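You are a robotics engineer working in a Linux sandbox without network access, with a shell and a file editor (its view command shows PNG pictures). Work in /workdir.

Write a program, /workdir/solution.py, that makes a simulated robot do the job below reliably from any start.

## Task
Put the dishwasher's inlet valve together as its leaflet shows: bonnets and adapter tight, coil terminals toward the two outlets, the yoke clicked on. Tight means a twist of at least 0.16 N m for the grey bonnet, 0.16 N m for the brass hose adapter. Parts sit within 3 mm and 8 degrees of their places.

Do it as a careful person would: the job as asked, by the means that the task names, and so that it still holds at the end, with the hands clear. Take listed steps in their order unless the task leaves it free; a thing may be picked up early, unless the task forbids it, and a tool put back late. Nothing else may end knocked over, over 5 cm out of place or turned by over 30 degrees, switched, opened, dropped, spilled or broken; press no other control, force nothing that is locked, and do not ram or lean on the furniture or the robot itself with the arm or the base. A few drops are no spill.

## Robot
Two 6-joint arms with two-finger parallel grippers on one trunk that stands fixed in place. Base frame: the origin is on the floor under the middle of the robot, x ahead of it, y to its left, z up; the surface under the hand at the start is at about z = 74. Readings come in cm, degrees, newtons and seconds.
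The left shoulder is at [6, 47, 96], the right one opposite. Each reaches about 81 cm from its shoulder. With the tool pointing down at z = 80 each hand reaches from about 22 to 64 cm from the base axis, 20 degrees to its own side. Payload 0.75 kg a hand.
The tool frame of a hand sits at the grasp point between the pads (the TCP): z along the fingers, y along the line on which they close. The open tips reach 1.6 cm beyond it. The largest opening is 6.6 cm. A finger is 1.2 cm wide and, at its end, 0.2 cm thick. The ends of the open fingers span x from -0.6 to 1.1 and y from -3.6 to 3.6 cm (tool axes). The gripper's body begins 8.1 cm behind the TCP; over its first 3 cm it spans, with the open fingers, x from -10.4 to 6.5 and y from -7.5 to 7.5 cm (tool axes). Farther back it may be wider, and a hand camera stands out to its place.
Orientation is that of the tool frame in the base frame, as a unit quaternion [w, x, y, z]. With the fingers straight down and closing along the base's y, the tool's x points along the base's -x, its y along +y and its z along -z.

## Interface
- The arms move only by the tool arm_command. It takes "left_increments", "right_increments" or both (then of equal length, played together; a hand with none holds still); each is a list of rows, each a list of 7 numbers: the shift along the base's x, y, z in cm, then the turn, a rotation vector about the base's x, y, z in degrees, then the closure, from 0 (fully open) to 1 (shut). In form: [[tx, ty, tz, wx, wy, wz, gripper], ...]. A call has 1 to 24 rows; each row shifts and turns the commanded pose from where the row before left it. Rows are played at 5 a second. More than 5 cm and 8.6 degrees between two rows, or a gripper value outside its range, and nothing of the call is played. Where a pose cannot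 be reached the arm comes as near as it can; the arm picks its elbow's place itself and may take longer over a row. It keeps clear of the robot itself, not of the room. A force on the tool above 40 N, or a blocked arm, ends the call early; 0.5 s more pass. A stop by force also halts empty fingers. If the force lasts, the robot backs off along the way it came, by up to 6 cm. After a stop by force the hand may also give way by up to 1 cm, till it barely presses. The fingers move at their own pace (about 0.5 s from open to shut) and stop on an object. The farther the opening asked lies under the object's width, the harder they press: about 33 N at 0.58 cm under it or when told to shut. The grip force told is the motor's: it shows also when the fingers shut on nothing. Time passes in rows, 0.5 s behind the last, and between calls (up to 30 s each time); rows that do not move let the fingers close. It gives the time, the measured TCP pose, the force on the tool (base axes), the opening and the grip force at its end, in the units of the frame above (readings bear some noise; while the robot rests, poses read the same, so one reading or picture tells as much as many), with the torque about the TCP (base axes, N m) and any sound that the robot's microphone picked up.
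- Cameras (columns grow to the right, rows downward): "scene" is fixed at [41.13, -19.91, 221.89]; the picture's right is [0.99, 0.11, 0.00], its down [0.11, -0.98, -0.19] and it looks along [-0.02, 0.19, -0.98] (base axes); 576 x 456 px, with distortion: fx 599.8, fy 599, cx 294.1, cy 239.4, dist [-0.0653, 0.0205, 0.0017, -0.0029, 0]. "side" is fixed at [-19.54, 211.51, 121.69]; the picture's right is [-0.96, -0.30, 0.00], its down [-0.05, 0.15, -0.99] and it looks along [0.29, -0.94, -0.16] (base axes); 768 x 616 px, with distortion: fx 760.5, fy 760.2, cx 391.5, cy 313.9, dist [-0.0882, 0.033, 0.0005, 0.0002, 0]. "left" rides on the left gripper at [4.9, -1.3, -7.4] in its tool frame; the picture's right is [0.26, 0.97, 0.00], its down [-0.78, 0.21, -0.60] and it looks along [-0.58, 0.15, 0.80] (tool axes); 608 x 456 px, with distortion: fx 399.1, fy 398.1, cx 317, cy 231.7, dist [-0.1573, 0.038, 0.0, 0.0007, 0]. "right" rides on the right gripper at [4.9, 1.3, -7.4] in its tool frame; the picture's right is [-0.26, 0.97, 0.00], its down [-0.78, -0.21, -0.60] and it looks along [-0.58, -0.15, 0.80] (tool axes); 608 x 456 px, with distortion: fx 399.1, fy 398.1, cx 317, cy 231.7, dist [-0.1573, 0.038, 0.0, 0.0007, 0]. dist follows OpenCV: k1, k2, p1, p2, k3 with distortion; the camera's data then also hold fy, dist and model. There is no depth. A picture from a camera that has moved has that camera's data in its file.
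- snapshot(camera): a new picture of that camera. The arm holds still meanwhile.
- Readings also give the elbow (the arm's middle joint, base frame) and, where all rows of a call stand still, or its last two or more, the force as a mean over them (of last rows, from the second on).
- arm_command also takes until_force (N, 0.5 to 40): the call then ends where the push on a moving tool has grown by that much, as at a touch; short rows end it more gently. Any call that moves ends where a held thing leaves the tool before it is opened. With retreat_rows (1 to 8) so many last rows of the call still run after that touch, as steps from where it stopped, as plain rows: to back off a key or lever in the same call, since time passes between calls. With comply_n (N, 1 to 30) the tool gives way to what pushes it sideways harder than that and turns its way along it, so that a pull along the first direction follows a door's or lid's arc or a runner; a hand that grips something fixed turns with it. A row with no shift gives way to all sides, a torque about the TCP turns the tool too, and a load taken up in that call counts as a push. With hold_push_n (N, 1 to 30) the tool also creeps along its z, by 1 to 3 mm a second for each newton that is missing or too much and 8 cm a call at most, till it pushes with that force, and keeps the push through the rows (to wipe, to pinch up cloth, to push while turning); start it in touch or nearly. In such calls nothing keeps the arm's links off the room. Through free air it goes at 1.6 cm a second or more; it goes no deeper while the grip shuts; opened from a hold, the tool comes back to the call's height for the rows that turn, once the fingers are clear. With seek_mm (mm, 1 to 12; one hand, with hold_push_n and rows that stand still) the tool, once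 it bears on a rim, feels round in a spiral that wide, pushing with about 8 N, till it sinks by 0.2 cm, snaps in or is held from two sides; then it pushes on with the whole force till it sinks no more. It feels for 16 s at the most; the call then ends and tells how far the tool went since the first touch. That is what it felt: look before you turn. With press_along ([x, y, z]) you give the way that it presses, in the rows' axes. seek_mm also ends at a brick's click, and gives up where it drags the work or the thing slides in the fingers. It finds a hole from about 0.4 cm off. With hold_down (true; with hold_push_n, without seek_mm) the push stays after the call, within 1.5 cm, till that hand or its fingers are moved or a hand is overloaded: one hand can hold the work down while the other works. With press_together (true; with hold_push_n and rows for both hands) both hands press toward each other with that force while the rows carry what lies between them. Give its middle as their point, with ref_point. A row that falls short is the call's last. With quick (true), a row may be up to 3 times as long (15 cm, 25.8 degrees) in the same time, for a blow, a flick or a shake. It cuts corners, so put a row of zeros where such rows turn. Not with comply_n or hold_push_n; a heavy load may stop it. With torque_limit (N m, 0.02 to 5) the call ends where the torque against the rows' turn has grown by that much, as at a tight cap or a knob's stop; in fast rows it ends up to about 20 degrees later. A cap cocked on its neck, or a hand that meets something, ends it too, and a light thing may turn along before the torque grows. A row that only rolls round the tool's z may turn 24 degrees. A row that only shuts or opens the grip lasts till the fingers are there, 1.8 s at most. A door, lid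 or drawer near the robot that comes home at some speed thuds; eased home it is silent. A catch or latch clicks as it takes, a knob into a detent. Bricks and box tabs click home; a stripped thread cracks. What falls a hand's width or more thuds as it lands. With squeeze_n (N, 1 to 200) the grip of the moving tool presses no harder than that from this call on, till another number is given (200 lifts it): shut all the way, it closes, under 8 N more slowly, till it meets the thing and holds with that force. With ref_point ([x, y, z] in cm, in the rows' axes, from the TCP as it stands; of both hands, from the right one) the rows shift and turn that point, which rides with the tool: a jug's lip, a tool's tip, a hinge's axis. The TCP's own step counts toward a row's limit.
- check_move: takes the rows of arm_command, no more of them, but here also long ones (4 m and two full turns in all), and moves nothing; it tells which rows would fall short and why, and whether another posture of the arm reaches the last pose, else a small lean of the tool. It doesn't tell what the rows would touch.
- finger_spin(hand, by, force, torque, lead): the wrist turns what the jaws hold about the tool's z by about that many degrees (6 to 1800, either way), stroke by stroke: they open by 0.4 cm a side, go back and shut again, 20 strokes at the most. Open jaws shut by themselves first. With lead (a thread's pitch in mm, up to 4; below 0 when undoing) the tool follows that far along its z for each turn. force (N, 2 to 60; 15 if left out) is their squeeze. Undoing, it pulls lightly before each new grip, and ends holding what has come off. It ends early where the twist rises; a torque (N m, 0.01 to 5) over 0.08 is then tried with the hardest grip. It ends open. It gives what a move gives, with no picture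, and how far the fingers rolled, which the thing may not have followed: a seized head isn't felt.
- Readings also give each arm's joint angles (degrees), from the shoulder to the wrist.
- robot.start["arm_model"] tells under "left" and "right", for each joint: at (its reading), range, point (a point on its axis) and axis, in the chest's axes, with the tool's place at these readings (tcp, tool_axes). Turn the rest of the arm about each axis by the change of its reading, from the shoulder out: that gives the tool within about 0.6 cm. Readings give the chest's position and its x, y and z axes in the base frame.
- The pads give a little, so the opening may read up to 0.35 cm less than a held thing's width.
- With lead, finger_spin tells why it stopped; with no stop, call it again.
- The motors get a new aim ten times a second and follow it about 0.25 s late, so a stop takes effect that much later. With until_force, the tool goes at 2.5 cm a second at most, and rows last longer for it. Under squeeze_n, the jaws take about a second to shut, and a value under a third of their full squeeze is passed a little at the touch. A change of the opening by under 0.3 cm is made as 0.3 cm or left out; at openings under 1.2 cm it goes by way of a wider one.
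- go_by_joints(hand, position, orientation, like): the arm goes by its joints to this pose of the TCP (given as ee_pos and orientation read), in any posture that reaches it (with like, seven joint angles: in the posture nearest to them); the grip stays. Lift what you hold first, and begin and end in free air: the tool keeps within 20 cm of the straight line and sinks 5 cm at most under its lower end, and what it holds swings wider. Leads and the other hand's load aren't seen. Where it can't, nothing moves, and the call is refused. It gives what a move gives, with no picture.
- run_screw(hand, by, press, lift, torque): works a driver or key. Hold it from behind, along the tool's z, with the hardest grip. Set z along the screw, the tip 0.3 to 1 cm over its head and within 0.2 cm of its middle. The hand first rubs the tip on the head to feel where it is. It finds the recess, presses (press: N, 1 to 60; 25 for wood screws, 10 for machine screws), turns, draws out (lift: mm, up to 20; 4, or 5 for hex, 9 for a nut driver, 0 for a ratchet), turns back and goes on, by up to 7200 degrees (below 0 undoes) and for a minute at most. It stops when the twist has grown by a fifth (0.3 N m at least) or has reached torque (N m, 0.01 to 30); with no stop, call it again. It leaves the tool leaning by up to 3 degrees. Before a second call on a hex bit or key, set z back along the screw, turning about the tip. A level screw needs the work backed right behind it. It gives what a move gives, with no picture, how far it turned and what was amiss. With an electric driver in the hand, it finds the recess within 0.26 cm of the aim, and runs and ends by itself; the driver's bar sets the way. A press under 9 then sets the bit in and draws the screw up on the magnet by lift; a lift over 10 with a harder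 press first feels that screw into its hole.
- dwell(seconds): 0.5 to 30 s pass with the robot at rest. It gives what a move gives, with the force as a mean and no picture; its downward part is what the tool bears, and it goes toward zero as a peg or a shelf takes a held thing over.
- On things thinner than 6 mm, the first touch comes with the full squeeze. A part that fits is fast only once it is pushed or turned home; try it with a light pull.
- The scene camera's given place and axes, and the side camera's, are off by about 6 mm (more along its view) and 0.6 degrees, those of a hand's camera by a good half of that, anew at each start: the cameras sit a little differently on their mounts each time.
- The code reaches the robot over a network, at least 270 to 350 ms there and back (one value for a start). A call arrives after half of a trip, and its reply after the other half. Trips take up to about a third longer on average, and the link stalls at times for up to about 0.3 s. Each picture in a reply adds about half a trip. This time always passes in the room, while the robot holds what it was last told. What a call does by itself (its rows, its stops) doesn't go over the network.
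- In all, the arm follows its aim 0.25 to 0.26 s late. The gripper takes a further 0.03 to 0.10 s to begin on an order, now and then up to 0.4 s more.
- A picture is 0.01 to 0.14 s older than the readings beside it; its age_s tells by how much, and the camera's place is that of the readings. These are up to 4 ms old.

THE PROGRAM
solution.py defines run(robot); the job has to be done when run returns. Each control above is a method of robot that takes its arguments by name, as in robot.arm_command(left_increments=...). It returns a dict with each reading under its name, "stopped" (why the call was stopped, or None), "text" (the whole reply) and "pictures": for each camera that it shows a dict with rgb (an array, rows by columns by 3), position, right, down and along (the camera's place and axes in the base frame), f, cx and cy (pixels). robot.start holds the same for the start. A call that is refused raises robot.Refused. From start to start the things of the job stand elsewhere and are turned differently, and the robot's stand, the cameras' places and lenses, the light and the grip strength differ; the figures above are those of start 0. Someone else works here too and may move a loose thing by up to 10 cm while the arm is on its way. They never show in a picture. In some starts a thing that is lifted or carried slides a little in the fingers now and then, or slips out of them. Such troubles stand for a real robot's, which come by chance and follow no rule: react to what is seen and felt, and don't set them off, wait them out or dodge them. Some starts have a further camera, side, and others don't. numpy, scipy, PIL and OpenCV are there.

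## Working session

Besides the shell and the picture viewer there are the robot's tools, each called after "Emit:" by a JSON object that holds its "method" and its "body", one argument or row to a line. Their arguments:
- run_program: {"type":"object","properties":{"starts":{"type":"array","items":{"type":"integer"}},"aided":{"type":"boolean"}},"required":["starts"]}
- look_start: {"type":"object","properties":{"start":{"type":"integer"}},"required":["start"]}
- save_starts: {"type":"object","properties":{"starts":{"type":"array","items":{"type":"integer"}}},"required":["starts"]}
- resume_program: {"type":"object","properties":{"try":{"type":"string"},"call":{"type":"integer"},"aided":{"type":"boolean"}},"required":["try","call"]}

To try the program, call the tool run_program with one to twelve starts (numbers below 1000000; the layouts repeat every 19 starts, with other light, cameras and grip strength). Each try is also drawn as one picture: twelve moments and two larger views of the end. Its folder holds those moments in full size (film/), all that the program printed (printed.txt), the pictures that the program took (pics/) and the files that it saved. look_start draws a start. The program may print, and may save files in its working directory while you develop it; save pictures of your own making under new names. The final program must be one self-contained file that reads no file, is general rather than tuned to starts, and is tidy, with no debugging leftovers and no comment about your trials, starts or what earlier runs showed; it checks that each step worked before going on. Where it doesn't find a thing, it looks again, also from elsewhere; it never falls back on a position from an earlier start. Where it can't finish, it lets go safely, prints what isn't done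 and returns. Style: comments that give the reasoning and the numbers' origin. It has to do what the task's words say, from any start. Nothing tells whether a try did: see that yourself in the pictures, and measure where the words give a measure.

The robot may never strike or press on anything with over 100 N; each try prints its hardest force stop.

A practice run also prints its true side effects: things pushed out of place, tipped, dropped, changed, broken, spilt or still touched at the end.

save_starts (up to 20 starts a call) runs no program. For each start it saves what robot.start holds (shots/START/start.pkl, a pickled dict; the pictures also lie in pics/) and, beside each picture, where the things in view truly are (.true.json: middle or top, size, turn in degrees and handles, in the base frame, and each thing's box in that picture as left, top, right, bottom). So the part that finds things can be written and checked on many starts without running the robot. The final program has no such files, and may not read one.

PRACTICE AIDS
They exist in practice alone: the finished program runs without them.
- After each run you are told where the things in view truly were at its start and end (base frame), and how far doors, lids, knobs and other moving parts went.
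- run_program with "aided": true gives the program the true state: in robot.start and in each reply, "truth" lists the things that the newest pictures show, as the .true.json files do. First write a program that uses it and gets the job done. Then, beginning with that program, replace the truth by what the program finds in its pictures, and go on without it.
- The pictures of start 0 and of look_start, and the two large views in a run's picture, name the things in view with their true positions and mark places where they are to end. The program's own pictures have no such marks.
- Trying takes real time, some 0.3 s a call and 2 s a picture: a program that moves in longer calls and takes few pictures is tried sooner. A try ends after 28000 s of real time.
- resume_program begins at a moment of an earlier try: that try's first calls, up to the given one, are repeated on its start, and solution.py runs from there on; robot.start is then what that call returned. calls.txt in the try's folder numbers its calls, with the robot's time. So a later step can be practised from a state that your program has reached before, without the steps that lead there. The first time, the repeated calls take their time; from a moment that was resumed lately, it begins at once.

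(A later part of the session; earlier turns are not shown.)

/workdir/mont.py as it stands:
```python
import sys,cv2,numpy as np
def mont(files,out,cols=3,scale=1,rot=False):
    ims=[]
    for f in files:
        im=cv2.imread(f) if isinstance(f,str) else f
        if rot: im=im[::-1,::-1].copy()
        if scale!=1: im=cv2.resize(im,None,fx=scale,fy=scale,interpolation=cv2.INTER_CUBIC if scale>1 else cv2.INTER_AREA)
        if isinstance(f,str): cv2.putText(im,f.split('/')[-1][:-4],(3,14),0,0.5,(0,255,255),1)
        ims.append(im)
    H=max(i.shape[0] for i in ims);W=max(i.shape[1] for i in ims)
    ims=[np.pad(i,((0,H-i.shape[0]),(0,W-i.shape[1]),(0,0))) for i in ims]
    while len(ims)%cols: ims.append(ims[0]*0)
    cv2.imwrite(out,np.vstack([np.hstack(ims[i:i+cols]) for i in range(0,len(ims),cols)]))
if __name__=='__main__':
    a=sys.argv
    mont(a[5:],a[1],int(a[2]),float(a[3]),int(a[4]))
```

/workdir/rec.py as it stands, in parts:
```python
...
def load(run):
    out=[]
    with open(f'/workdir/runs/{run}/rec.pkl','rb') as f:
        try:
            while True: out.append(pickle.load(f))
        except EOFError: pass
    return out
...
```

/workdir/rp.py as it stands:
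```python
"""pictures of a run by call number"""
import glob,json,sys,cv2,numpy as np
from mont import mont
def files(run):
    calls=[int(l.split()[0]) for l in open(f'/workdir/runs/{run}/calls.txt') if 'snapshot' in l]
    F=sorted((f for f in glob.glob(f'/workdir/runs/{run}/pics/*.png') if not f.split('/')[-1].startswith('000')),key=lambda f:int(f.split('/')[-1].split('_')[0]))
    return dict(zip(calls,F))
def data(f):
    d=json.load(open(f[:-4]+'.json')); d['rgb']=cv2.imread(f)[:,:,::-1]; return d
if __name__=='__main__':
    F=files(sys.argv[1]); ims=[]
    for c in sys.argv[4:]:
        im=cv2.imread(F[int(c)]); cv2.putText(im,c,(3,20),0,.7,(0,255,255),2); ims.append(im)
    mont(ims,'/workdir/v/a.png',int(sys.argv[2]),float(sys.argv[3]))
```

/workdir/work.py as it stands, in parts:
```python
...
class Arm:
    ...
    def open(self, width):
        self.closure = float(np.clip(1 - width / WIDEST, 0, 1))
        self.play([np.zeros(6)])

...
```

View /workdir/runs/045_start46/film.png

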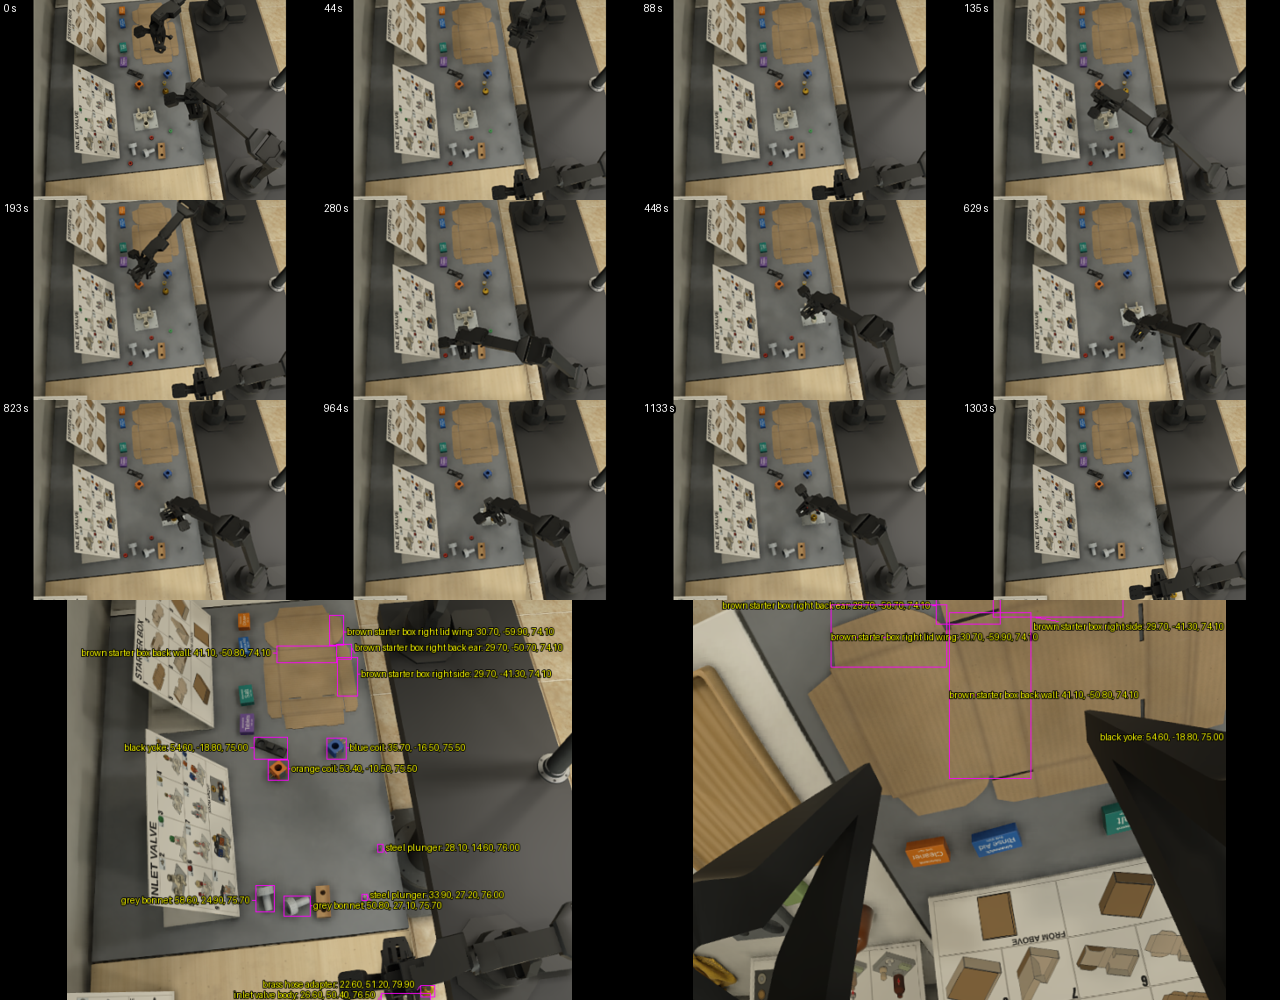

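```bash
cd /workdir && sed -n 355,431p runs/045_start46/calls.txt | cut -c1-200
```

```text
355 1062.2 s arm_command
356 1062.5 s snapshot
357 1065.5 s arm_command
358 1066.8 s arm_command
359 1067.2 s snapshot
360 1073.5 s arm_command
361 1073.8 s snapshot
362 1080.7 s arm_command
363 1084.6 s arm_command
364 1085.0 s snapshot
365 1088.9 s arm_command
366 1093.6 s arm_command
367 1098.3 s arm_command
368 1098.7 s snapshot
369 1103.6 s arm_command
370 1105.8 s arm_command
371 1108.0 s arm_command
372 1108.4 s snapshot
373 1114.4 s arm_command
374 1115.6 s arm_command
375 1116.0 s snapshot
376 1121.0 s arm_command
377 1125.6 s arm_command
378 1129.3 s arm_command
379 1133.0 s arm_command
380 1137.7 s arm_command
381 1138.1 s snapshot
382 1143.0 s arm_command
383 1146.8 s arm_command
384 1150.5 s arm_command
385 1155.1 s arm_command
386 1159.8 s arm_command
387 1160.2 s snapshot
388 1164.8 s arm_command
389 1167.0 s arm_command
390 1173.0 s arm_command
391 1175.4 s arm_command
392 1175.9 s snapshot
393 1178.9 s arm_command
394 1185.3 s arm_command
395 1185.7 s snapshot
396 1189.5 s arm_command
397 1189.8 s snapshot
398 1194.4 s arm_command
399 1194.7 s snapshot
400 1201.9 s arm_command
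401 1203.8 s arm_command
402 1204.2 s snapshot
403 1211.8 s arm_command
404 1215.3 s arm_command
405 1220.8 s arm_command
406 1223.0 s arm_command
407 1223.4 s snapshot
408 1229.1 s arm_command
409 1234.9 s arm_command
410 1235.3 s snapshot
411 1242.8 s arm_command
412 1244.6 s arm_command
413 1245.0 s snapshot
414 1249.6 s arm_command
415 1250.0 s snapshot
416 1253.5 s arm_command
417 1253.9 s snapshot
418 1261.0 s arm_command
419 1263.4 s arm_command
420 1268.0 s arm_command
421 1268.3 s snapshot
422 1272.9 s arm_command
423 1273.3 s snapshot
424 1278.1 s arm_command
425 1281.4 s arm_command
426 1281.9 s snapshot
427 1285.8 s arm_command
428 1286.2 s snapshot
429 1290.6 s arm_command
430 1291.0 s snapshot
431 1302.7 s arm_command
```

```bash
cd /workdir && cat src/j_job.py
```

```text
# ----------------------------------------------------------------------------
# Handling parts
# ----------------------------------------------------------------------------
PITCH = 0.2   # of both threads
TWIST = 0.22  # N m: the 0.16 that is asked for, and twice the scatter of the torque reading


def likeliest_centre(struck):
    """Where a seat is likeliest to be, from where it is seen, once a part has struck its rim at some places.

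    The pictures are good to about 0.6 mm, and a part finds its way in from about 0.8 mm off.
    """
    spots = np.mgrid[-10:11, -10:11].reshape(2, -1).T * 0.02
    odds = np.exp(-np.sum(spots ** 2, 1) / (2 * 0.06 ** 2))
    for place in struck:
        odds *= 1 - np.exp(-(np.linalg.norm(spots - place, axis=1) / 0.08) ** 4)
    return spots[odds.argmax()]


class Hands:
    """The single motions of the job."""

    def __init__(self, bench, planner):
        self.bench, self.body, self.planner = bench, bench.body, planner

    def descend(self, arm, goal, gate, tolerance, *focus, spare=0.0):
        """Takes aim `gate` cm over the pose that `goal` gives, checks by eye, and comes down to it in one stroke.

        If it feels nothing there, it goes on by `spare` cm. Returns how far over the pose it ends.
        """
        for attempt in range(6):
            if apply(goal(), HAND_POINTS)[:, 2].min() < TABLE:
                raise Trouble(f"the {arm.name} hand would come down on the table")
            arm.aim(shift(z=gate) @ goal(), tolerance * (1 + attempt / 5))
            self.bench.look(arm, *focus)
            miss = arm.miss(shift(z=gate) @ goal())
            if norm(miss[:2]) < tolerance * (1.5 + attempt / 4) and abs(miss[2]) < 0.3:
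                break
        arm.stroke(gate - miss[2])
        # The elbow's friction may hold the hand some millimetres short; a touch reads 5 N or more.
        if (short := spare - arm.miss(goal())[2]) > 0.2 and arm.force[2] < 4.5:
            arm.bear_down(min(short, 1.0))
        return -arm.miss(goal())[2]

    def gate(self, tool, width, held=None):
        """The least height over a pose at which a hand that is still a little off touches nothing."""
        points = hand_points(round(float(width), 1))
        if held is not None:
            points = np.r_[points, apply(held.local, held.kind.points[::3])]
        points = apply(tool, points)
        clear = (height for height in np.arange(0.8, 5, 0.4) if self.bench.gap(points + height * Z, [held]) > 0.7)
        return next(clear, 5)

    def grip(self, arm, part, grasp, width, squeeze):
        """Closes the fingers on a part, with the tool at `grasp` in the part's frame."""
        focus = [self.body, part] if part.parent is self.body else [part]

        def goal():
            return shift(z=0.1) @ part.pose @ grasp  # the arm settles by 1 mm as the fingers shut

        self.bench.park(busy=arm)
        gate = self.gate(goal(), width)
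        self.bench.travel(arm, shift(z=gate + STROKE) @ goal())
        arm.open(width + GAP)
        self.bench.look(arm, *focus)
        if self.descend(arm, goal, gate, 0.1, *focus) > 0.4:
            raise Trouble(f"the fingers didn't get down to the {part.kind.name}")
        if norm((arm.pose - goal())[:3, 3]) > 0.2:
            arm.aim(goal(), 0.1)
        arm.shut(squeeze)
        if not -0.45 < arm.width - width < 0.25:
            part.lost = True
            raise Trouble(f"the fingers didn't close squarely on the {part.kind.name}")

    def take(self, arm, part, grasp, width):
        self.grip(arm, part, grasp, width, part.kind.squeeze)
        if part.kind.round:
            # A round part's own turn is arbitrary: from here on its y runs across the fingers, as in the grasps.
            spin = turn((heading(grasp[:3, 1] if abs(grasp[2, 1]) < 0.5 else grasp[:3, 0]) - 90) * Z)
            part.local, grasp = part.local @ spin, inv(spin) @ grasp
        arm.sounds = ""
        part.attach(arm.tool)
        part.loosen((0.06, 0.3, 0.05, 2, 1, 2))
        arm.held = part
        self.centre_in_hand(arm, part, apply(grasp, PAD))

    def centre_in_hand(self, arm, part, point):
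        """The pads have centred the part between them and squared it up."""
        closing = part.local[1, :3]
        axis = np.round(closing) if abs(closing).max() > 0.9 else closing
        squared = pose(rotation=swing(part.local[:3, :3] @ axis, Y))
        pivot = apply(part.local, point)
        centred = pose(pivot * (1, 0, 1)) @ squared @ pose(-pivot) @ part.local
        information = np.zeros((6, 6))
        information[:3, :3] = np.outer(axis, axis) / 0.02 ** 2
        information[3:, 3:] = (np.eye(3) - np.outer(axis, axis)) / 0.7 ** 2
        self.bench.belief.update(part, arm.tool, centred, information)

    def let_go(self, arm):
        """Opens the fingers a little and draws them up. What they held stays where it is."""
        if arm.held:
            arm.held.attach(None)
        arm.held = None
        arm.open(arm.width + GAP)
        arm.lift(4.0)

    def set_down(self, arm):
        """Puts the held part on the table, in the handiest place and stance that its grasp allows."""
        part, width = arm.held, arm.width + 0.1
        hold = (arm, part, inv(part.local), width, *self.planner.spots(part))
        _, stance, rest = self.planner.place_option(*hold)
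        if stance is None:
            part.lost = True  # there is no telling how it will come to rest
            _, stance, rest = self.planner.place_option(*hold, as_held=True)
        if stance is None:
            raise NoWay(f"there is no room for the {part.kind.name}")

        def goal():
            return shift(z=-0.05) @ stance @ inv(part.local)

        gate = self.gate(goal(), width, part)
        self.bench.travel(arm, shift(z=gate + STROKE) @ goal())
        self.bench.look(arm, part)
        try:
            self.descend(arm, goal, gate, 0.2, part)
        except Touch:
            part.lost = True  # it hangs lower than it seemed, and is on the table already
        moved = (part.pose - stance)[:2, 3]
        self.let_go(arm)
        self.planner.reserved = self.planner.reserved[:0]
        if not part.lost:
            part.put(shift(*moved) @ rest, 0.4 + 0.04 * angle_between(stance[:3, 2], rest[:3, 2]))
            self.bench.face(arm, part.middle)
            self.bench.look(arm, part)

    def put_down_here(self, arm):
        """Lowers the held part till it touches what is under it, and lets it go."""
        height = apply(arm.held.pose, arm.held.kind.points)[:, 2].min() - TABLE
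        arm.play([np.r_[0, 0, -0.4, 0, 0, 0]] * (int(height / 0.4) + 1), until_force=10)
        self.let_go(arm)

    def slide_body(self, arm, handle, grasp, width, place):
        self.grip(arm, handle, grasp, width, 200)
        hold = inv(self.body.pose) @ arm.pose
        # A hair's lift keeps the arm's sag from pressing the body onto the table.
        arm.slide(shift(z=0.2) @ place @ hold, 0.5)
        place = arm.pose @ inv(hold)
        self.body.put(shift(*place[:2, 3], TABLE) @ turn(heading(place[:3, 0]) * Z), 1.0)
        self.let_go(arm)
        self.bench.face(arm, self.body.middle, 22)
        self.bench.look(arm, self.body)

    def insert(self, arm, seat, spin):
        """Brings the held part into its seat, down to where it can be let go or screwed."""
        part, body, screws, struck = arm.held, self.body, seat.kind.screws, []

        def tool_at(height):
            return body.pose @ shift(*(seat.at + likeliest_centre(struck)), height) @ spin @ inv(part.local)

        self.bench.travel(arm, tool_at(seat.gates[0] + STROKE))
        self.bench.look(arm, body, part)
        for gate, end in zip(seat.gates, seat.gates[1:]):
            if self.descend(arm, lambda: tool_at(end), gate - end, 0.1, body, part) > 1:
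                part.loosen(part.slack())
                raise Trouble(f"the {part.kind.name} didn't pass over what is in its seat")
        # The seats leave half a millimetre of room, which is also the arm's scatter, so a stroke may end on the rim.
        # Pressed and turned there, a part would get cocked: it has to be down on its thread first.
        end = seat.free - 0.2 if screws else seat.free
        while len(struck) < 4:
            self.descend(arm, lambda: tool_at(end), seat.gates[-1] - end, 0.04, body, part, spare=0 if screws else 0.4)
            if screws:
                self.bench.look(arm, part)  # once the thread has caught it, lifting it would lift the body too
            place = (inv(body.pose) @ part.pose)[:3, 3]
            if place[2] < seat.mouth - 0.13:
                return
            struck.append(place[:2] - seat.at)
            # A part that strikes a rim may shove the body, or shift between the fingers.
            body.loosen(body.rest_sigma(0.05, body.local))
            part.loosen(part.slack())
            arm.slide(shift(z=STROKE) @ tool_at(seat.gates[-1]))
            self.bench.look(arm, body, part)
        raise Trouble(f"the {part.kind.name} didn't enter its seat")

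    def roll(self, arm, seat, idle, pull):
        """Turns the gripped part as far as the hand can roll, or till it is tight. Returns the twist reached.

        Pressing down lets friction on the mat hold the body against the twist, up to about 0.3 N m; beyond that
        the body turns along, which spares the thread. `idle` gathers the torques read while the thread runs
        free, which are mostly the wrist's own friction.
        """
        twists = []
        while (room := JOINT_HIGH[5] - 10 - arm.joints[5]) > 8 and len(twists) < 5:
            axis, start = joint_frames(arm.shoulder, arm.joints)[-1][:3, 2], arm.joints[5]
            # The last turn before the seat goes in short calls, so that the body isn't swung far.
            free_run = 0 if twists else (seat.free - seat.home) / PITCH * 360 - 70 - seat.turned
            count = int(np.clip(min(room, free_run) / 4, 2, 21))
            rows = [np.r_[pull / 3, 0, 0, 0]] * 3 + [np.r_[0, 0, 0, 4 * axis]] * count
            stopped = arm.play(rows, hold_push_n=seat.kind.screws[2], torque_limit=0.12 if count > 2 else 0.5)
            reading, pull = float(arm.torque @ -axis), 0 * pull
            twist = reading - np.median(idle or [0.12])
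            seat.turned += arm.joints[5] - start
            if twist > TWIST and twists:
                return twist
            if stopped or twist > 0.08:
                twists.append(twist)
            else:
                twists.clear()
                idle.append(reading)
        return np.mean(twists[-3:]) if len(twists) > 3 else 0.0

    def screw_grasp(self, arm, part):
        """The grasp on the roll axis, with the hand rolled as far back as it goes."""
        height, width, _ = part.kind.screws
        upright = pose(apply(part.pose, (0, 0, height))) @ DOWN @ shift(0, 0, 0.6 - TIP)
        back = JOINT_LOW[5] + 10 - arm.tool.joints_for(upright)[5]
        return inv(part.pose) @ upright @ turn(back * Z), width

    def screw(self, seat):
        arm, part, idle = self.planner.worker, seat.part, []
        # The press bends the arm outward by about 4 mm at each stroke, and the body would creep away with it.
        station = part.middle - 0.4 * toward(heading(part.middle - arm.shoulder))
        for _ in range(9):  # five or six strokes should do
            if arm.closure < 1:
                self.grip(arm, part, *self.screw_grasp(arm, part), 200)
            else:
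                arm.shut(200)
            turned, pull = seat.turned, (station - part.middle) * (1, 1, 0)
            twist = self.roll(arm, seat, idle, unit(pull) * min(norm(pull), 1.0))
            sunk = min(PITCH * (seat.turned - turned) / 360, part.local[2, 3] - seat.home)
            part.local = shift(z=-sunk) @ part.local
            part.loosen((0, 0, 0.05, 0, 0, 0))
            self.body.loosen(np.multiply((0.25, 0.25, 0, 0, 0, 1.5), 3 if twist else 1), part.middle)
            self.let_go(arm)
            self.bench.look(arm, self.body, part)
            if twist > 0.2 and part.local[2, 3] < seat.home + 0.25:
                return
        seat.part = None  # it runs beside its thread, so it is taken off and fitted anew
        raise Trouble(f"the {part.kind.name} doesn't get tight")

    def click(self, seat):
        """Presses the yoke down, harder and harder, till its catches click."""
        arm = self.planner.worker
        if arm.closure < 1:
            _, arm, *hold = self.planner.direct([seat.part], seat)
            self.grip(arm, *hold, 200)

        def clicked():
            return "snap" in arm.sounds or "click" in arm.sounds

        for press in (12, 21, 30):
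            if not clicked():
                arm.play([np.zeros(6)] * 12, hold_push_n=press, press_along=[0, 0, -1])
        if not clicked():
            arm.play([np.r_[0, 0, -0.15, 0, 0, 0]] * 20, until_force=38)
        self.let_go(arm)
        self.body.loosen((0.25, 0.25, 0, 0, 0, 1.5))
        self.bench.look(arm, self.body, seat.part)
        if not clicked():
            raise Trouble("the yoke didn't click")
```

```bash
cd /workdir && cat src/k_run.py
```

```text
# ----------------------------------------------------------------------------
# The job: one action at a time, each chosen by how things stand
# ----------------------------------------------------------------------------
# The job is given up after so many setbacks in one step, or after so many seconds (it takes about 3000).
PATIENCE, TIME_LIMIT = 12, 7500


class Job:
    def __init__(self, bench):
        self.bench, self.body = bench, bench.body
        self.finder, self.planner = Finder(bench), Planner(bench)
        self.hands = Hands(bench, self.planner)
        self.steps = leaflet_steps()
        self.fewest_undone = len(self.steps)
        self.missing = set()  # lost things that were searched for in vain
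        self.attempts = 0     # to insert the held part from its present grasp

    @property
    def undone(self):
        return [seat for seat in self.steps if not seat.done]

    def advance(self, seat):
        bench = self.bench
        loose = [thing for thing in bench.things if not any(other.part is thing for other in self.steps)]
        spares = [thing for thing in loose if thing.kind is seat.kind]
        strays = [thing for thing in loose if thing.parent is self.body and not thing.lost]
        lost = [thing for thing in bench.things if thing.lost and thing not in self.missing]
        if self.body.lost:
            self.relocate(self.body, seat)
        elif bench.carrier:
            self.deliver(bench.carrier, seat)
        elif lost:
            self.relocate(lost[0], seat)
        elif strays:
            self.fetch(strays, self.planner.next_grasp(strays, seat))
        elif not self.planner.body_is_handy:
            self.move_body()
        elif seat.part:
            self.finish(seat)
        elif all(part.lost for part in spares):
            self.missing -= set(spares)
            self.planner.setbacks += PATIENCE / 4  # three searches of the whole table are enough
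            raise Trouble(f"the {seat.kind.name} is nowhere to be seen")
        else:
            spares = [part for part in spares if not part.lost]
            self.fetch(spares, self.planner.next_grasp(spares, seat))

    def fetch(self, parts, choice):
        """Takes up what the planner has chosen for the sake of some parts."""
        cost, *hold = choice
        if cost == np.inf:
            parts[0].lost = True  # it may lie otherwise than it seemed
            raise NoWay(f"no hand can take the {parts[0].kind.name}")
        self.attempts = 0
        self.hands.take(*hold)
        hold[0].lift(2.0)

    def deliver(self, arm, seat):
        """Puts the held part into its seat, or else down."""
        part, spin = arm.held, None
        part.lost = self.bench.check(Shot(arm), part) is False
        if part.kind is seat.kind and not (seat.part or part.lost) and self.attempts < 2 and self.planner.body_is_handy:
            spin = self.planner.fit_option(arm, seat, part, inv(part.local), arm.width + 0.1)[1]
        if spin is None:
            self.planner.setbacks += 0.3
            return self.hands.set_down(arm)
        self.attempts += 1
        self.hands.insert(arm, seat, spin)
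        plumb = angle_between(arm.pose[:3, 2], -Z) < 4 and norm((arm.pose - part.pose)[:2, 3]) < 0.45
        if plumb and arm is self.planner.worker and (seat.kind.screws or seat.kind is YOKE):
            arm.held = None
            seat.take_in(part, self.body)
            return self.finish(seat)
        self.hands.let_go(arm)
        seat.take_in(part, self.body)
        self.bench.look(arm, self.body, part)

    def finish(self, seat):
        """Makes a part fast in its seat, or makes sure that it sits there well; if it doesn't, it is fitted anew."""
        part = seat.part
        if seat.kind.screws:
            self.hands.screw(seat)
        elif seat.kind is YOKE:
            self.hands.click(seat)
        elif not (part.seen and seat.holds(part.local)):
            if not self.inspect(part):
                part.lost = True
                raise Trouble(f"the {seat.kind.name} isn't in its seat")
            if not seat.holds(part.local):
                seat.part = None
                raise Trouble(f"the {seat.kind.name} doesn't sit well")
        seat.done = True
        if len(self.undone) < self.fewest_undone:
            self.fewest_undone, self.planner.setbacks = len(self.undone), 0

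    def inspect(self, part):
        """Looks at a part in the valve from two new sides. False if it is missed and never seen."""
        found = []
        for _ in range(2):
            shot = self.finder.shoot(part.middle, 18)
            self.bench.check(shot, self.body)
            found.append(self.bench.check(shot, part))
        return True in found or False not in found

    def relocate(self, thing, next_seat):
        """Looks for a lost thing, first in its seat if it has been fitted."""
        own = next((seat for seat in self.steps if seat.part is thing), None)
        seat, by_valve = own or next_seat, self.bench.by_valve(thing)
        if own and self.inspect(thing):
            thing.lost = False
            return
        if self.finder.search(thing, seat):
            if own:
                seat.part, seat.done = None, False
            if thing.parent is self.body and thing.kind is seat.kind and not seat.part and seat.holds(thing.local):
                seat.take_in(thing, self.body)
        elif own:
            thing.lost, thing.seen = False, True  # it is nowhere else, so it was the light that hid it
            return
        elif thing is self.body:
            raise Trouble("the valve body is nowhere to be seen")
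        else:
            self.missing.add(thing)
        if by_valve:
            self.doubt_loose_seats()

    def doubt_loose_seats(self):
        """A part that falls on the valve may knock others out of their seats, so these have to be seen again."""
        for number, seat in enumerate(self.steps):
            capped = any(cap.part and cap.kind.screws and cap.at == seat.at for cap in self.steps[number:])
            if seat.done and not capped:
                seat.done = seat.part.seen = False

    def move_body(self):
        """Slides the body to where a hand can screw on it, or first takes a part out of its way."""
        handle = next((seat.part for seat in self.steps if seat.kind is ADAPTER and seat.part), self.body)
        arm, grasp, width, path, in_the_way = self.planner.body_move(handle)
        if in_the_way:
            self.planner.reserved = path
            self.fetch(in_the_way, self.planner.relay(in_the_way, self.planner.setbacks >= 1))
        else:
            self.hands.slide_body(arm, handle, grasp, width, path[-1])
            self.planner.setbacks += 0.3

    def recover(self):
        """Gets the hands clear of whatever they were at; a held part stays in the fingers."""
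        for arm in self.bench.arms.values():
            if not arm.held and arm.closure == 1:
                arm.open(arm.width + GAP)
            if self.bench.clearance(arm.pose, arm.width, arm.held) < 2.5:
                arm.lift(4.0)

    def leave(self):
        """Empties the hands, if need be on the spot, and takes them away."""
        for put_down in (self.hands.set_down, self.hands.set_down, self.hands.put_down_here):
            if arm := self.bench.carrier:
                attempt(arm.robot, lambda: put_down(arm))
        self.bench.park()


def attempt(robot, action):
    """Runs an action. True if it went as planned; otherwise what went wrong is printed."""
    try:
        action()
    except (Trouble, robot.Refused) as trouble:
        print(f"Setback: {trouble}.")
        return False
    return True


def surveyed_bench(robot):
    """The bench with its things found, or None. A survey that doesn't hold together is begun afresh."""
    for _ in range(3):
        bench = Bench(robot)
        if attempt(robot, Finder(bench).survey):
            return bench
        attempt(robot, bench.park)
    return None


def run(robot):
    bench = surveyed_bench(robot)
    if bench is None:
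        print("Not done: nothing is assembled, as the valve body and its leaflet weren't made out.")
        return
    job = Job(bench)
    while job.undone and job.planner.setbacks < PATIENCE and bench.clock < TIME_LIMIT:
        if not attempt(robot, lambda: job.advance(job.undone[0])):
            job.planner.setbacks += 1
            attempt(robot, job.recover)
    attempt(robot, job.leave)
    if job.undone:
        print("Not done:", ", ".join(seat.kind.name for seat in job.undone))
    else:
        print("The valve is put together.")
```

```bash
cd /workdir && cat src/f_arm.py
```

```text
SHOULDERS = {"left": (6.0, 47.0, 96.0), "right": (6.0, -47.0, 96.0)}
# The hand cameras as the robot reports them in the tool frame (shift, rotation vector).
MOUNTS = {"left": (4.87, -1.28, -7.38, -31.17, -23.98, 72.45), "right": (4.86, 1.28, -7.32, -25.69, -33.34, 100.85)}
WIDEST = 6.6
TIP = 1.69                           # the fingertips' z in the tool frame
PAD = np.array([0.33, 0, TIP - 0.4])  # where they hold a part
# Friction keeps each moving joint PLAY degrees behind its command, and gravity adds SAG.
PLAY, SAG = np.array([0.3, 0.9, 0.35, 0.12, 0.15, 0.2]), np.array([0, 0.7, 0.5, 0, -0.2, 0])
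STROKE = 3.0  # well over the 1.8 cm within which friction holds the hand at its height


class Trouble(Exception):
    """A step didn't go as planned; the job looks around and plans anew."""


class NoWay(Trouble):
    """A hand can't get to a pose; nothing has moved."""


class Touch(Trouble):
    """A hand, or what it holds, rests on something where there should be free air."""


def finger_section(side, width, depth):
    """A finger's cross-section (x0, x1, y0, y1, z) at a depth behind its tip; it tapers toward the tip."""
    return (-0.12 - 0.36 * depth, 0.86 + 0.2 * depth,
            side * (width / 2 + 0.012 + 0.1 * depth), side * (width / 2 + 0.23 + 0.425 * depth), TIP - depth)


@functools.lru_cache(maxsize=200)
def finger_shape(width):
    shape = Shape()
    for side in (-1, 1):
        near, far = finger_section(side, width, 0), finger_section(side, width, 9)
        shape.frustum(near, far)
        shape.line((0.05, near[2], TIP), (0.65, near[2], TIP), weight=4)
        for corner, depth in (((1, 3, 4), 2.2), ((0, 2, 4), 3.5)):
            shape.line(np.take(finger_section(side, width, 0.15), corner),
                       np.take(finger_section(side, width, depth), corner))
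    return shape.done()


def box_points(low, high):
    grid = np.stack(np.meshgrid(*(np.linspace(a, b, int((b - a) / 1.7) + 2) for a, b in zip(low, high))), -1)
    grid = grid.reshape(-1, 3)
    return grid[np.sum((grid == low) | (grid == high), 1) + (grid[:, 2] == high[2]) > 1]


# The finger rail, the two camera mounts and the wrist, as the other hand's camera shows them, with 4 mm to spare.
HAND_BOXES = (((-3.0, -7.9, -12.5), (3.0, 7.9, -7.7)), ((3.0, -2.9, -9.5), (6.9, 2.9, -6.7)),
              ((-10.8, -3.5, -15), (-3.0, 3.5, -9.9)), ((-3.5, -3.5, -23), (3.5, 3.5, -17)))
HAND_POINTS = np.concatenate([box_points(low, high) for low, high in HAND_BOXES])


@functools.lru_cache(maxsize=200)
def hand_points(width):
    """Points all over the hand, to keep it clear of things."""
    points = []
    for side in (-1, 1):
        for depth in (0, 0.4, 0.8, 1.3, 1.9, 2.6, 3.5, 4.6, 6, 7.5, 9):
            x0, x1, y0, y1, z = finger_section(side, width, depth)
            points += [(x, y, z) for x in np.linspace(x0, x1, 3 + (depth > 2)) for y in (y0, (y0 + y1) / 2, y1)]
    return np.r_[points, HAND_POINTS]


class Arm:
    """Moves one arm. All poses given to it are true ones; the filter's model turns them into readings."""

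    def __init__(self, robot, name, belief):
        self.robot, self.name = robot, name
        self.shoulder = np.array(SHOULDERS[name])
        self.tool = Tool(belief, self.shoulder)
        self.camera = Link(belief, self.tool, step(MOUNTS[name]), (0.4, 0.4, 0.4, 0.4, 0.4, 0.4))
        self.read(robot.start)
        self.command = None  # the commanded pose as joint angles, if it is known
        self.bias = -SAG     # command less reading, apart from the friction
        self.closure = 0.0
        self.held, self.held_width = None, 0.0
        self.sounds = ""  # what was heard during its moves

    @property
    def joints(self):
        return self.tool.joints

    @property
    def pose(self):
        return self.tool.pose

    def read(self, reply):
        w, x, y, z = reply[self.name + "_orientation"]
        tool = pose(reply[self.name + "_ee_pos"], Rotation.from_quat([x, y, z, w]).as_matrix())
        self.tool.joints = joint_angles(self.shoulder, tool)
        self.width = reply[self.name + "_gripper_width"]
        self.force = np.array(reply[self.name + "_force"])
        self.torque = np.array(reply[self.name + "_wrist_torque"])
        self.reply = reply

    def snapshot(self):
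        picture = Picture(self.robot.snapshot(camera=self.name)["pictures"][self.name])
        # The camera's place is a later reading than the last move's, and the arm creeps in between.
        self.tool.joints = joint_angles(self.shoulder, picture.given @ inv(step(MOUNTS[self.name])))
        return picture

    def play(self, rows, **options):
        """Plays rows of shifts and turns. Returns why it was stopped, or None."""
        rows = [[*map(float, row), self.closure] for row in rows]
        for first in range(0, len(rows), 24):
            self.read(self.robot.arm_command(**{self.name + "_increments": rows[first:first + 24]}, **options))
            self.sounds += "".join(line for line in self.reply["text"].splitlines() if line.startswith("heard"))
            stop = self.reply["stopped"] or ("out of reach" if "out of reach" in self.reply["text"] else None)
            if self.reply["stopped"]:
                self.command = self.joints.copy()
            if stop != self.reply["stopped"] or "hold_push_n" in options:
                self.command = None
            if self.held and self.closure == 1 and self.width < self.held_width - 0.45:
                part, self.held = self.held, None
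                part.attach(None)
                part.lost = True
                raise Trouble(f"the {part.kind.name} slipped out of the fingers")
            if stop:
                return stop
        return None

    def send(self, commands):
        """Plays commanded joint angles, one row each, through free air or into a light touch."""
        tools = [joint_frames(self.shoulder, joints)[-1] for joints in [self.command, *commands]]
        rows = []
        for a, b in zip(tools, tools[1:]):
            move = np.r_[b[:3, 3] - a[:3, 3], rotvec(b @ inv(a))]
            parts = int(max(norm(move[:3]) / 4.9, norm(move[3:]) / 8.5)) + 1
            rows += [move / parts] * parts
        self.command = commands[-1]
        if stop := self.play(rows):
            raise Trouble(f"the {self.name} arm was stopped ({stop})")

    def go_by_joints(self, joints):
        """A move that also makes the commanded pose known, which the rows only ever change."""
        tool = joint_frames(self.shoulder, joints)[-1]
        x, y, z, w = Rotation.from_matrix(tool[:3, :3]).as_quat().tolist()
        self.read(self.robot.go_by_joints(hand=self.name, position=tool[:3, 3].tolist(), orientation=[w, x, y, z]))
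        self.command = joints

    def anchor(self):
        """Commands the arm to where it stands, if a push or a row that fell short has left the command unknown."""
        if self.command is None:
            self.bias, self.command = -SAG, self.joints.copy()
            with contextlib.suppress(self.robot.Refused):
                self.go_by_joints(self.joints + self.bias)

    def follow(self, path):
        """Follows a path of joint readings, leading each joint by its friction."""
        self.anchor()
        lead, last, commands = self.command - self.joints, self.joints, []
        for joints in path:
            share = np.clip(np.abs(joints - last) / 0.1, 0, 1)
            lead = lead + share * (self.bias + PLAY * np.sign(joints - last) - lead)
            commands.append(joints + lead)
            last = joints
        moved = np.abs(path[-1] - [self.joints, *path][-min(4, len(path) + 1)]) > 0.4
        self.send(commands + commands[-1:] * 2)
        self.bias = self.bias + 0.5 * moved * (path[-1] - self.joints)

    def paced(self, corners, pace):
        """Rows along straight joint-space legs, at most `pace` cm or twice as many degrees apart, eased at the ends."""
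        dense = np.array([corners[0], *(q for a, b in zip(corners, corners[1:]) for q in np.linspace(a, b, 13)[1:])])
        tools = [joint_frames(self.shoulder, joints)[-1] for joints in dense]
        moves = [six(inv(a) @ b) for a, b in zip(tools, tools[1:])]
        length = np.cumsum([0, *(max(norm(m[:3]), norm(m[3:]) / 2) + 1e-6 for m in moves)])
        count = int(length[-1] / pace) + 1
        strides = np.r_[0.4, np.ones(count), 0.5, 0.2] if count > 2 else np.ones(count)
        marks = np.cumsum(strides) / strides.sum() * length[-1]
        return np.stack([np.interp(marks, length, column) for column in dense.T], 1)

    def slide(self, goal, pace=1.0):
        """Moves along a straight line."""
        start = self.pose
        move, spin = goal[:3, 3] - start[:3, 3], rotvec(goal @ inv(start))
        count = int(max(norm(move) / pace, norm(spin) / (5 * pace))) + 1
        tools = [pose(start[:3, 3] + s * move, rot(s * spin) @ start[:3, :3]) for s in np.arange(1, count + 1) / count]
        self.follow(np.clip(self.tool.joints_for(np.array(tools)), JOINT_LOW - 6, JOINT_HIGH + 3))

    def lift(self, height):
        self.slide(shift(z=height) @ self.pose, 0.8)

    def stroke(self, depth=0.0, change=0.0, sway=False):
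        """Rises and comes straight down again, to `depth` under the commanded pose with a `change` of its joints.

        The waist has no part in a plumb stroke, so friction holds it; `sway` shakes it loose at the top.
        """
        self.anchor()
        end = joint_frames(self.shoulder, self.command + change)[-1]
        swing_by = [-1.1, -1.1, -0.5, 0.0, 0.2, 0.2] if sway else [0.0]
        heights = [STROKE] * len(swing_by) + [*np.arange(0.2 - depth, STROKE - 0.1, 0.4)[::-1], *[-depth] * 3]
        commands = joint_angles(self.shoulder, np.array([shift(z=height) @ end for height in heights]))
        rise = np.linspace(self.command, commands[0], 4)[1:]
        commands[:len(swing_by), 0] += swing_by
        self.send([*rise, *commands])

    def bear_down(self, depth):
        """Goes on down by so much, or pushes with 1.2 N a millimetre on what it meets; then takes the push off."""
        end = joint_frames(self.shoulder, self.command)[-1]
        heights = depth * np.array([-0.4, -0.8, -1, -1, -1, -0.5, 0])
        self.send(list(joint_angles(self.shoulder, np.array([shift(z=height) @ end for height in heights]))))

    def miss(self, goal):
        """How far the lower end of what the hand holds, or else the TCP, is from where a pose would have it."""
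        point = self.held.local[:3, 3] if self.held else np.zeros(3)
        return apply(goal, point) - apply(self.pose, point)

    def aim(self, goal, tolerance):
        """Rehearses a stroke until it ends on a pose.

        Friction makes single nudges jump by millimetres, but the same stroke ends within 0.5 mm each time.
        """
        for attempt in range(5):
            miss, askew = self.miss(goal), norm(rotvec(goal @ inv(self.pose)))
            if attempt and norm(miss[:2]) < tolerance and abs(miss[2]) < 0.15 and askew < 1:
                return
            if norm(miss) > 2 * STROKE or askew > 15:
                raise Trouble(f"the {self.name} hand is too far off to take aim")
            # From afar the stroke first stops short; close by, part of the miss is chance and is left alone.
            target = shift(z=0.3 * (norm(miss) > 1)) @ (goal if askew > 0.7 else pose(miss) @ self.pose)
            change = (self.tool.joints_for(target) - self.joints) * (1.0 if norm(miss) > 0.25 else 0.6)
            aside = abs(np.radians(change[0])) * norm((goal[:3, 3] - self.shoulder)[:2])
            self.stroke(change=change, sway=aside > 0.7 * tolerance)
            if self.force[2] > 14:  # in free air, friction reads as 9 N at the most
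                raise Touch(f"the {self.name} hand met something as it took aim")

    def open(self, width):
        self.closure = float(np.clip(1 - width / WIDEST, 0, 1))
        self.play([np.zeros(6)])

    def shut(self, squeeze):
        self.closure = 1.0
        self.play([np.zeros(6)] * 2, squeeze_n=squeeze)
        self.held_width = self.width
```

```bash
cd /workdir && cat src/g_bench.py
```

```text
# ----------------------------------------------------------------------------
# What stands on the bench, and keeping track of it
# ----------------------------------------------------------------------------
TABLE = 74.0
PLATFORM = (18.5, 84.5)  # x of its front and z of its top, each with the arm's own margin of 1.3 cm
DOWN = turn(180 * Y)
LEAFLET_NEAREST = 54.0   # x; it stands behind the parts, at the edge of the reach
ANY_LEAFLET = (leaflet_shape(200), shift(LEAFLET_NEAREST, 0, TABLE))


class Thing(Link):
    def __init__(self, belief, kind):
        super().__init__(belief, None, shift(40, 5, TABLE), np.zeros(6))
        self.kind, self.shape = kind, kind.shape
        self.lost, self.seen = True, False
        self.haunts = []  # poses from which it had to be moved, as it couldn't be fitted from there

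    def put(self, place, doubt):
        """Declares the thing to be resting on the table, within about `doubt` cm of a place."""
        self.reset(None, place, self.rest_sigma(doubt, place))
        self.lost = False

    def lodge(self, body, place):
        """Declares the thing to be in or on the valve, at a place in the body's frame."""
        self.parent, self.lost, self.seen = body, False, False
        self.reset(body, place, self.slack())

    def rest_sigma(self, doubt, place):
        spins = not self.kind.round or abs(place[2, 2]) < 0.9
        level = (0.01, 0.1, 0.1) if self.kind is BODY else (0.025, 0.4, 0.4)
        return np.array([doubt, doubt, *level, min(doubt * 40 / self.kind.size, 8) if spins else 0.1])

    def slack(self):
        """How it is apt to stray unnoticed, in its parent's axes: in the hand, in the valve or on the table."""
        if isinstance(self.parent, Tool):
            return np.array([0.06, 0.01, 0.1, 0.5, 2.5, 0.5])
        if self.parent:
            return np.array([0.04, 0.04, 0.1, 1, 1, 0.1 if self.kind.round else 2])
        return self.rest_sigma(0.1, self.local)

    @property
    def pivot(self):
        return PAD if isinstance(self.parent, Tool) else apply(self.local, self.kind.middle)

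    @property
    def middle(self):
        return apply(self.pose, self.kind.middle)


class Shot:
    """A picture with the readings that go with it, so that it can be used again once the arm is known better."""

    def __init__(self, arm):
        self.arm, self.picture = arm, arm.snapshot()
        self.joints, self.width = arm.joints, arm.width

    def chain(self):
        """The camera's chain as it stood then; with this, a shot can serve the filter as a reference."""
        tool = self.arm.tool
        now, tool.joints = tool.joints, self.joints
        result = self.arm.camera.chain()
        tool.joints = now
        return result

    @property
    def camera(self):
        return self.arm.tool.frames(self.joints)[-1] @ self.arm.camera.local

    def pixels(self, points):
        return self.picture.project(apply(inv(self.camera), points))

    def on_level(self, pixel, z):
        camera = self.camera
        ray = camera[:3, :3] @ self.picture.rays(pixel)
        return camera[:3, 3] + ray * (z - camera[2, 3]) / ray[2]

    def in_front(self, solids):
        """The fingers and other solids (shape, place), in the camera's frame."""
        back = inv(self.camera)
        return [(finger_shape(round(self.width, 1)), inv(self.arm.camera.local))] + [
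            (shape, back @ place) for shape, place in solids]

    def faces(self, points):
        """Which points are near enough, and seen steeply enough, for things there to be made out."""
        camera = self.camera
        rays = points - camera[:3, 3]
        distance = np.linalg.norm(rays, axis=-1)
        return (distance < 45) & (-rays[..., 2] > 0.6 * distance) & (rays @ camera[:3, 2] > 0.6 * distance)

    def sees(self, points, solids=(), margin=3):
        """Which points are in the picture and not hidden."""
        local = apply(inv(self.camera), points)
        seen = (local[..., 2] > 1) & self.picture.inside(self.picture.project(local), margin)
        for shape, place in self.in_front(solids):
            seen[seen] = ~shape.hides(inv(place)[:3, 3], apply(inv(place), local[seen]))
        return seen


class Bench:
    def __init__(self, robot):
        self.belief = Belief()
        self.arms = {name: Arm(robot, name, self.belief) for name in SHOULDERS}
        # In the order of searching: what is plain to see comes first and is then masked.
        self.things = [Thing(self.belief, kind) for kind in (
            BODY, ORANGE_COIL, BLUE_COIL, ADAPTER, STRAINER, RESTRICTOR, DIAPHRAGM, DIAPHRAGM, BLOCK, YOKE,
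            BONNET, BONNET, PLUNGER, PLUNGER)]
        self.body = self.things[0]
        self.leaflets = []  # (shape, place)

    @property
    def present(self):
        return [thing for thing in self.things if not thing.lost and not (thing.parent is self.body and self.body.lost)]

    @property
    def clock(self):
        return max(arm.reply["t"] for arm in self.arms.values())

    @property
    def carrier(self):
        return next((arm for arm in self.arms.values() if arm.held), None)

    def nearest_arm(self, point):
        return min(self.arms.values(), key=lambda arm: norm(arm.shoulder - point))

    def by_valve(self, thing):
        return norm((thing.middle - self.body.middle)[:2]) < 10

    def solids(self, thing=None):
        """Shapes and places of all that may hide a thing."""
        return [(other.shape, other.pose) for other in self.present if other is not thing]

    def measure(self, shot, thing, slack):
        """Matches a thing near its expected place, allowing it to have strayed by `slack` (sigmas in its parent)."""
        place = self.belief.relation(thing, shot)[0]
        cov = 2 * self.belief.spread(thing, shot) + thing.in_own_axes(slack) + reading_noise(place)
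        return match(shot.picture, thing.shape, place, cov, shot.in_front(self.solids(thing)))

    def check(self, shot, thing):
        """Corrects a thing's place by a picture. True if it is there, False if it isn't, None if it can't be told."""
        slack = strayed = thing.slack()
        expected = self.belief.relation(thing, shot)[0]
        seen = self.measure(shot, thing, slack)
        if seen.in_view < 0.2:
            return None
        # What is in the hand can't be mistaken for anything else, so it is sought farther afield.
        for factor in (5, 14) if thing is shot.arm.held else (5,):
            if seen.support < 0.62:
                wider = self.measure(shot, thing, factor * slack)
                # Among many places one may fit by chance, so a long jump takes stronger evidence.
                if wider.support > seen.support + (0.12 if norm((wider.place - expected)[:3, 3]) < 0.85 else 0.25):
                    seen, strayed = wider, 0.6 * factor * slack
        # In the valve, the rims around a seat lend support even to a part that isn't there.
        if seen.support < (0.42 if thing.parent is self.body else thing.kind.least_support):
            return None if seen.in_view < 0.45 else False
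        if self.belief.surprise(thing, shot, seen.place, seen.information) > 3.5:
            thing.loosen(2 * strayed)
        self.belief.update(thing, shot, seen.place, seen.information)
        thing.seen = True
        return True

    def expect(self, shot, *focus):
        """Corrects the places of some things by a picture; each has to be about where it should."""
        for thing in focus:
            if not thing.lost and self.check(shot, thing) is False:
                thing.lost = True
                raise Trouble(f"the {thing.kind.name} isn't where it should be")

    def look(self, arm, *focus):
        self.expect(Shot(arm), *focus)

    def frontier(self, points):
        """How far each point is from the robot's own platform and from the leaflets, or from where they may stand."""
        platform = np.linalg.norm((points[:, ::2] - PLATFORM).clip(min=0), axis=1)
        return np.min([platform, *(shape.distance(apply(inv(place), points))
                                   for shape, place in self.leaflets or [ANY_LEAFLET])], 0)

    def gap(self, points, ignore=()):
        """The least distance of some points from the leaflet and the things."""
        least = self.frontier(points).min()
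        for thing in self.present:
            if thing not in ignore:
                local = apply(inv(thing.pose), points)
                local = local[np.linalg.norm(local, axis=1) < thing.kind.size + 3]
                if len(local):
                    least = min(least, thing.shape.distance(local).min())
        return least

    def clearance(self, tool, width, held=None):
        """The least distance of a hand, and of what it holds, from the table, the leaflet and the things."""
        points = hand_points(round(float(width), 1))
        if held is not None:
            points = np.r_[points, apply(held.local, held.kind.points[::3])]
        points = apply(tool, points)
        return min(points[:, 2].min() - TABLE, self.gap(points, [held]))

    def route(self, arm, goal):
        """Corners of a path, in joint angles, over whatever stands between a hand and a pose; None if there is none."""
        start, last = arm.pose, arm.tool.joints_for(goal)
        if joint_room(last) < 0:
            return None
        ends = [(tool[:3, 3], self.clearance(tool, arm.width, arm.held)) for tool in (start, goal)]
        for rise, inward in ((0, 0), (1.5, 0), (3, 0), (5, 0), (5, 2), (8, 0), (8, 3), (12, 4), (17, 6), (12, 12)):
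            # Drawing the hand in keeps it within reach and off the leaflet.
            over = [pose(rise * Z - inward * toward(heading(tool[:3, 3] - arm.shoulder))) @ tool
                    for tool in (start, goal)]
            corners = [arm.joints, *np.clip(arm.tool.joints_for(np.array(over)), JOINT_LOW, JOINT_HIGH), last]
            tools = (arm.tool.frames(joints)[-1] for joints in arm.paced(corners, 1.5))
            # 2 cm covers the sag of the arm; near its ends a path needn't be clearer than they are.
            if all(self.clearance(tool, arm.width, arm.held)
                   >= min(2.0, *(gap - 0.2 + 0.3 * norm(tool[:2, 3] - end[:2]) for end, gap in ends))
                   for tool in tools):
                return corners
        return None

    def travel(self, arm, goal):
        corners = self.route(arm, goal)
        if corners is None:
            raise NoWay(f"the {arm.name} arm has no clear way")
        arm.follow(arm.paced(corners, 2.2 if arm.held else 3.2))
        # What the arm's model misses changes with its posture.
        arm.tool.base.loosen((0.01, 0.01, 0.01, 0.02, 0.02, 0.02))

    def face(self, arm, point, distance=18.0, earlier=()):
        """Takes a hand's camera to where it looks down on a point, if it can from another side than `earlier`.

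        Returns the direction in which the camera then stands from the point.
        """
        spot = apply(arm.camera.local, distance * unit((0, -0.2, 1)))  # in the picture, just above the fingers
        outward = pose(point) @ turn(heading(point - arm.shoulder) * Z)
        tools = np.array([outward @ turn(-tilt * Y) @ DOWN @ turn(roll * Z) @ pose(-spot)
                          for tilt in (-15, 0, 15, 30, 45) for roll in range(0, 360, 30)])
        joints = arm.tool.joints_for(tools)
        sides = ((tools @ arm.camera.local)[:, :3, 3] - point) / distance
        # A slanting view shows a thing's height as well as its place.
        costs = 0.1 * np.abs(joints - arm.joints).sum(1) + 200 * np.abs(sides[:, 2] - sides[:, 2].clip(0.8, 0.9))
        costs += sum(100 * (0.7 - np.linalg.norm(sides - side, axis=1)).clip(min=0) for side in earlier)
        width = arm.width if arm.held else WIDEST
        for index, in cheapest(np.where(joint_room(joints) > 3, costs, np.inf)):
            if self.clearance(tools[index], width, arm.held) > 2 and self.route(arm, tools[index]):
                self.travel(arm, tools[index])
                if arm.closure and not arm.held:
                    arm.open(width)
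                return sides[index]
        raise NoWay(f"the {arm.name} hand has nowhere to look from")

    def park(self, busy=None):
        """Sends the arms, but for a busy one, to their own sides."""
        for arm in self.arms.values():
            if arm is not busy and norm((arm.pose - parking(arm))[:3, 3]) > 6:
                self.travel(arm, parking(arm))


def parking(arm):
    return pose(arm.shoulder * (0, 1.07, 0) + (32, 0, 102)) @ DOWN
```

```bash
cd /workdir && python3 - <<'E'
from rp import *
F=files('045_start46')
for c,f in F.items():
    if c>=300:
        d=json.load(open(f[:-4]+'.json')); print(c,f.split('/')[-1],np.round(d['position'],1),np.round(d['along'],2))
E
```

```text
304 355_left.png [40.4 10.6 91.9] [-0.54  0.08 -0.84]
309 360_left.png [38.6  7.1 93.9] [-0.31  0.46 -0.83]
313 364_left.png [38.7  7.1 90.8] [-0.31  0.46 -0.83]
328 380_left.png [32.7 15.6 91.5] [ 0.37 -0.52 -0.77]
331 383_left.png [44.  21.2 87.8] [ 0.57 -0.25 -0.78]
336 388_left.png [44.1 21.2 85.4] [ 0.58 -0.26 -0.77]
340 393_left.png [43.9 21.4 85.7] [ 0.57 -0.25 -0.78]
342 395_left.png [29.4  8.8 90.2] [ 0.45 -0.43 -0.78]
345 398_left.png [29.6  8.7 87.6] [ 0.44 -0.42 -0.79]
348 401_left.png [29.5  8.9 87.6] [ 0.45 -0.43 -0.79]
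353 406_left.png [29.5  8.9 90.6] [ 0.44 -0.42 -0.79]
356 409_left.png [56.1 34.2 88. ] [ 0.55 -0.32 -0.77]
359 412_left.png [51.9 37.2 98.9] [ 0.55 -0.32 -0.77]
361 415_left.png [61.7 20.5 89.1] [ 0.07  0.57 -0.82]
364 418_left.png [56.7 30.4 86.9] [ 0.72 -0.35 -0.6 ]
368 422_left.png [56.7 30.3 84.2] [ 0.73 -0.35 -0.59]
372 426_left.png [56.6 30.4 84.3] [ 0.73 -0.35 -0.59]
375 429_left.png [34.4 11.2 88.5] [ 0.57 -0.6  -0.56]
381 436_left.png [34.6 11.  85.8] [ 0.56 -0.59 -0.58]
387 442_left.png [34.5 10.9 85.9] [ 0.56 -0.59 -0.58]
392 447_left.png [34.3 11.1 88.4] [ 0.56 -0.59 -0.59]
395 450_left.png [28.2 14.1 99. ] [ 0.5  -0.39 -0.78]
397 452_left.png [30.2  8.2 98.3] [ 0.47 -0.41 -0.78]
399 455_left.png [19.3 23.  99.2] [ 0.48 -0.42 -0.76]
402 458_left.png [38.  12.9 98.4] [-0.57 -0.18 -0.8 ]
407 463_right.png [ 29.3 -15.2  98.4] [ 0.49  0.35 -0.8 ]
410 466_left.png [40.9  8.8 95. ] [ 0.75 -0.07 -0.66]
413 469_left.png [59.6 17.9 96.8] [-0.14 -0.64 -0.76]
415 471_left.png [55.8 38.1 98.7] [-0.33 -0.5  -0.8 ]
417 473_left.png [54.3 34.9 99.2] [-0.17 -0.56 -0.81]
421 478_right.png [ 15.8 -23.6  98.6] [ 0.4   0.45 -0.8 ]
423 480_right.png [ 34.6 -16.4  95.3] [ 0.77  0.06 -0.64]
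426 483_left.png [24.4 35.2 98.7] [ 0.62 -0.12 -0.78]
428 485_left.png [13.3 39.4 99. ] [ 0.62 -0.18 -0.76]
430 487_left.png [17.4 46.3 97.3] [ 0.57  0.24 -0.79]
```

```bash
cd /workdir && rm -f v/a.png && python3 rp.py 045_start46 4 0.55 345 348 353 356 359 361 364 368 372 375 381 387 392 395 397 399
```

```text
(no output)
```

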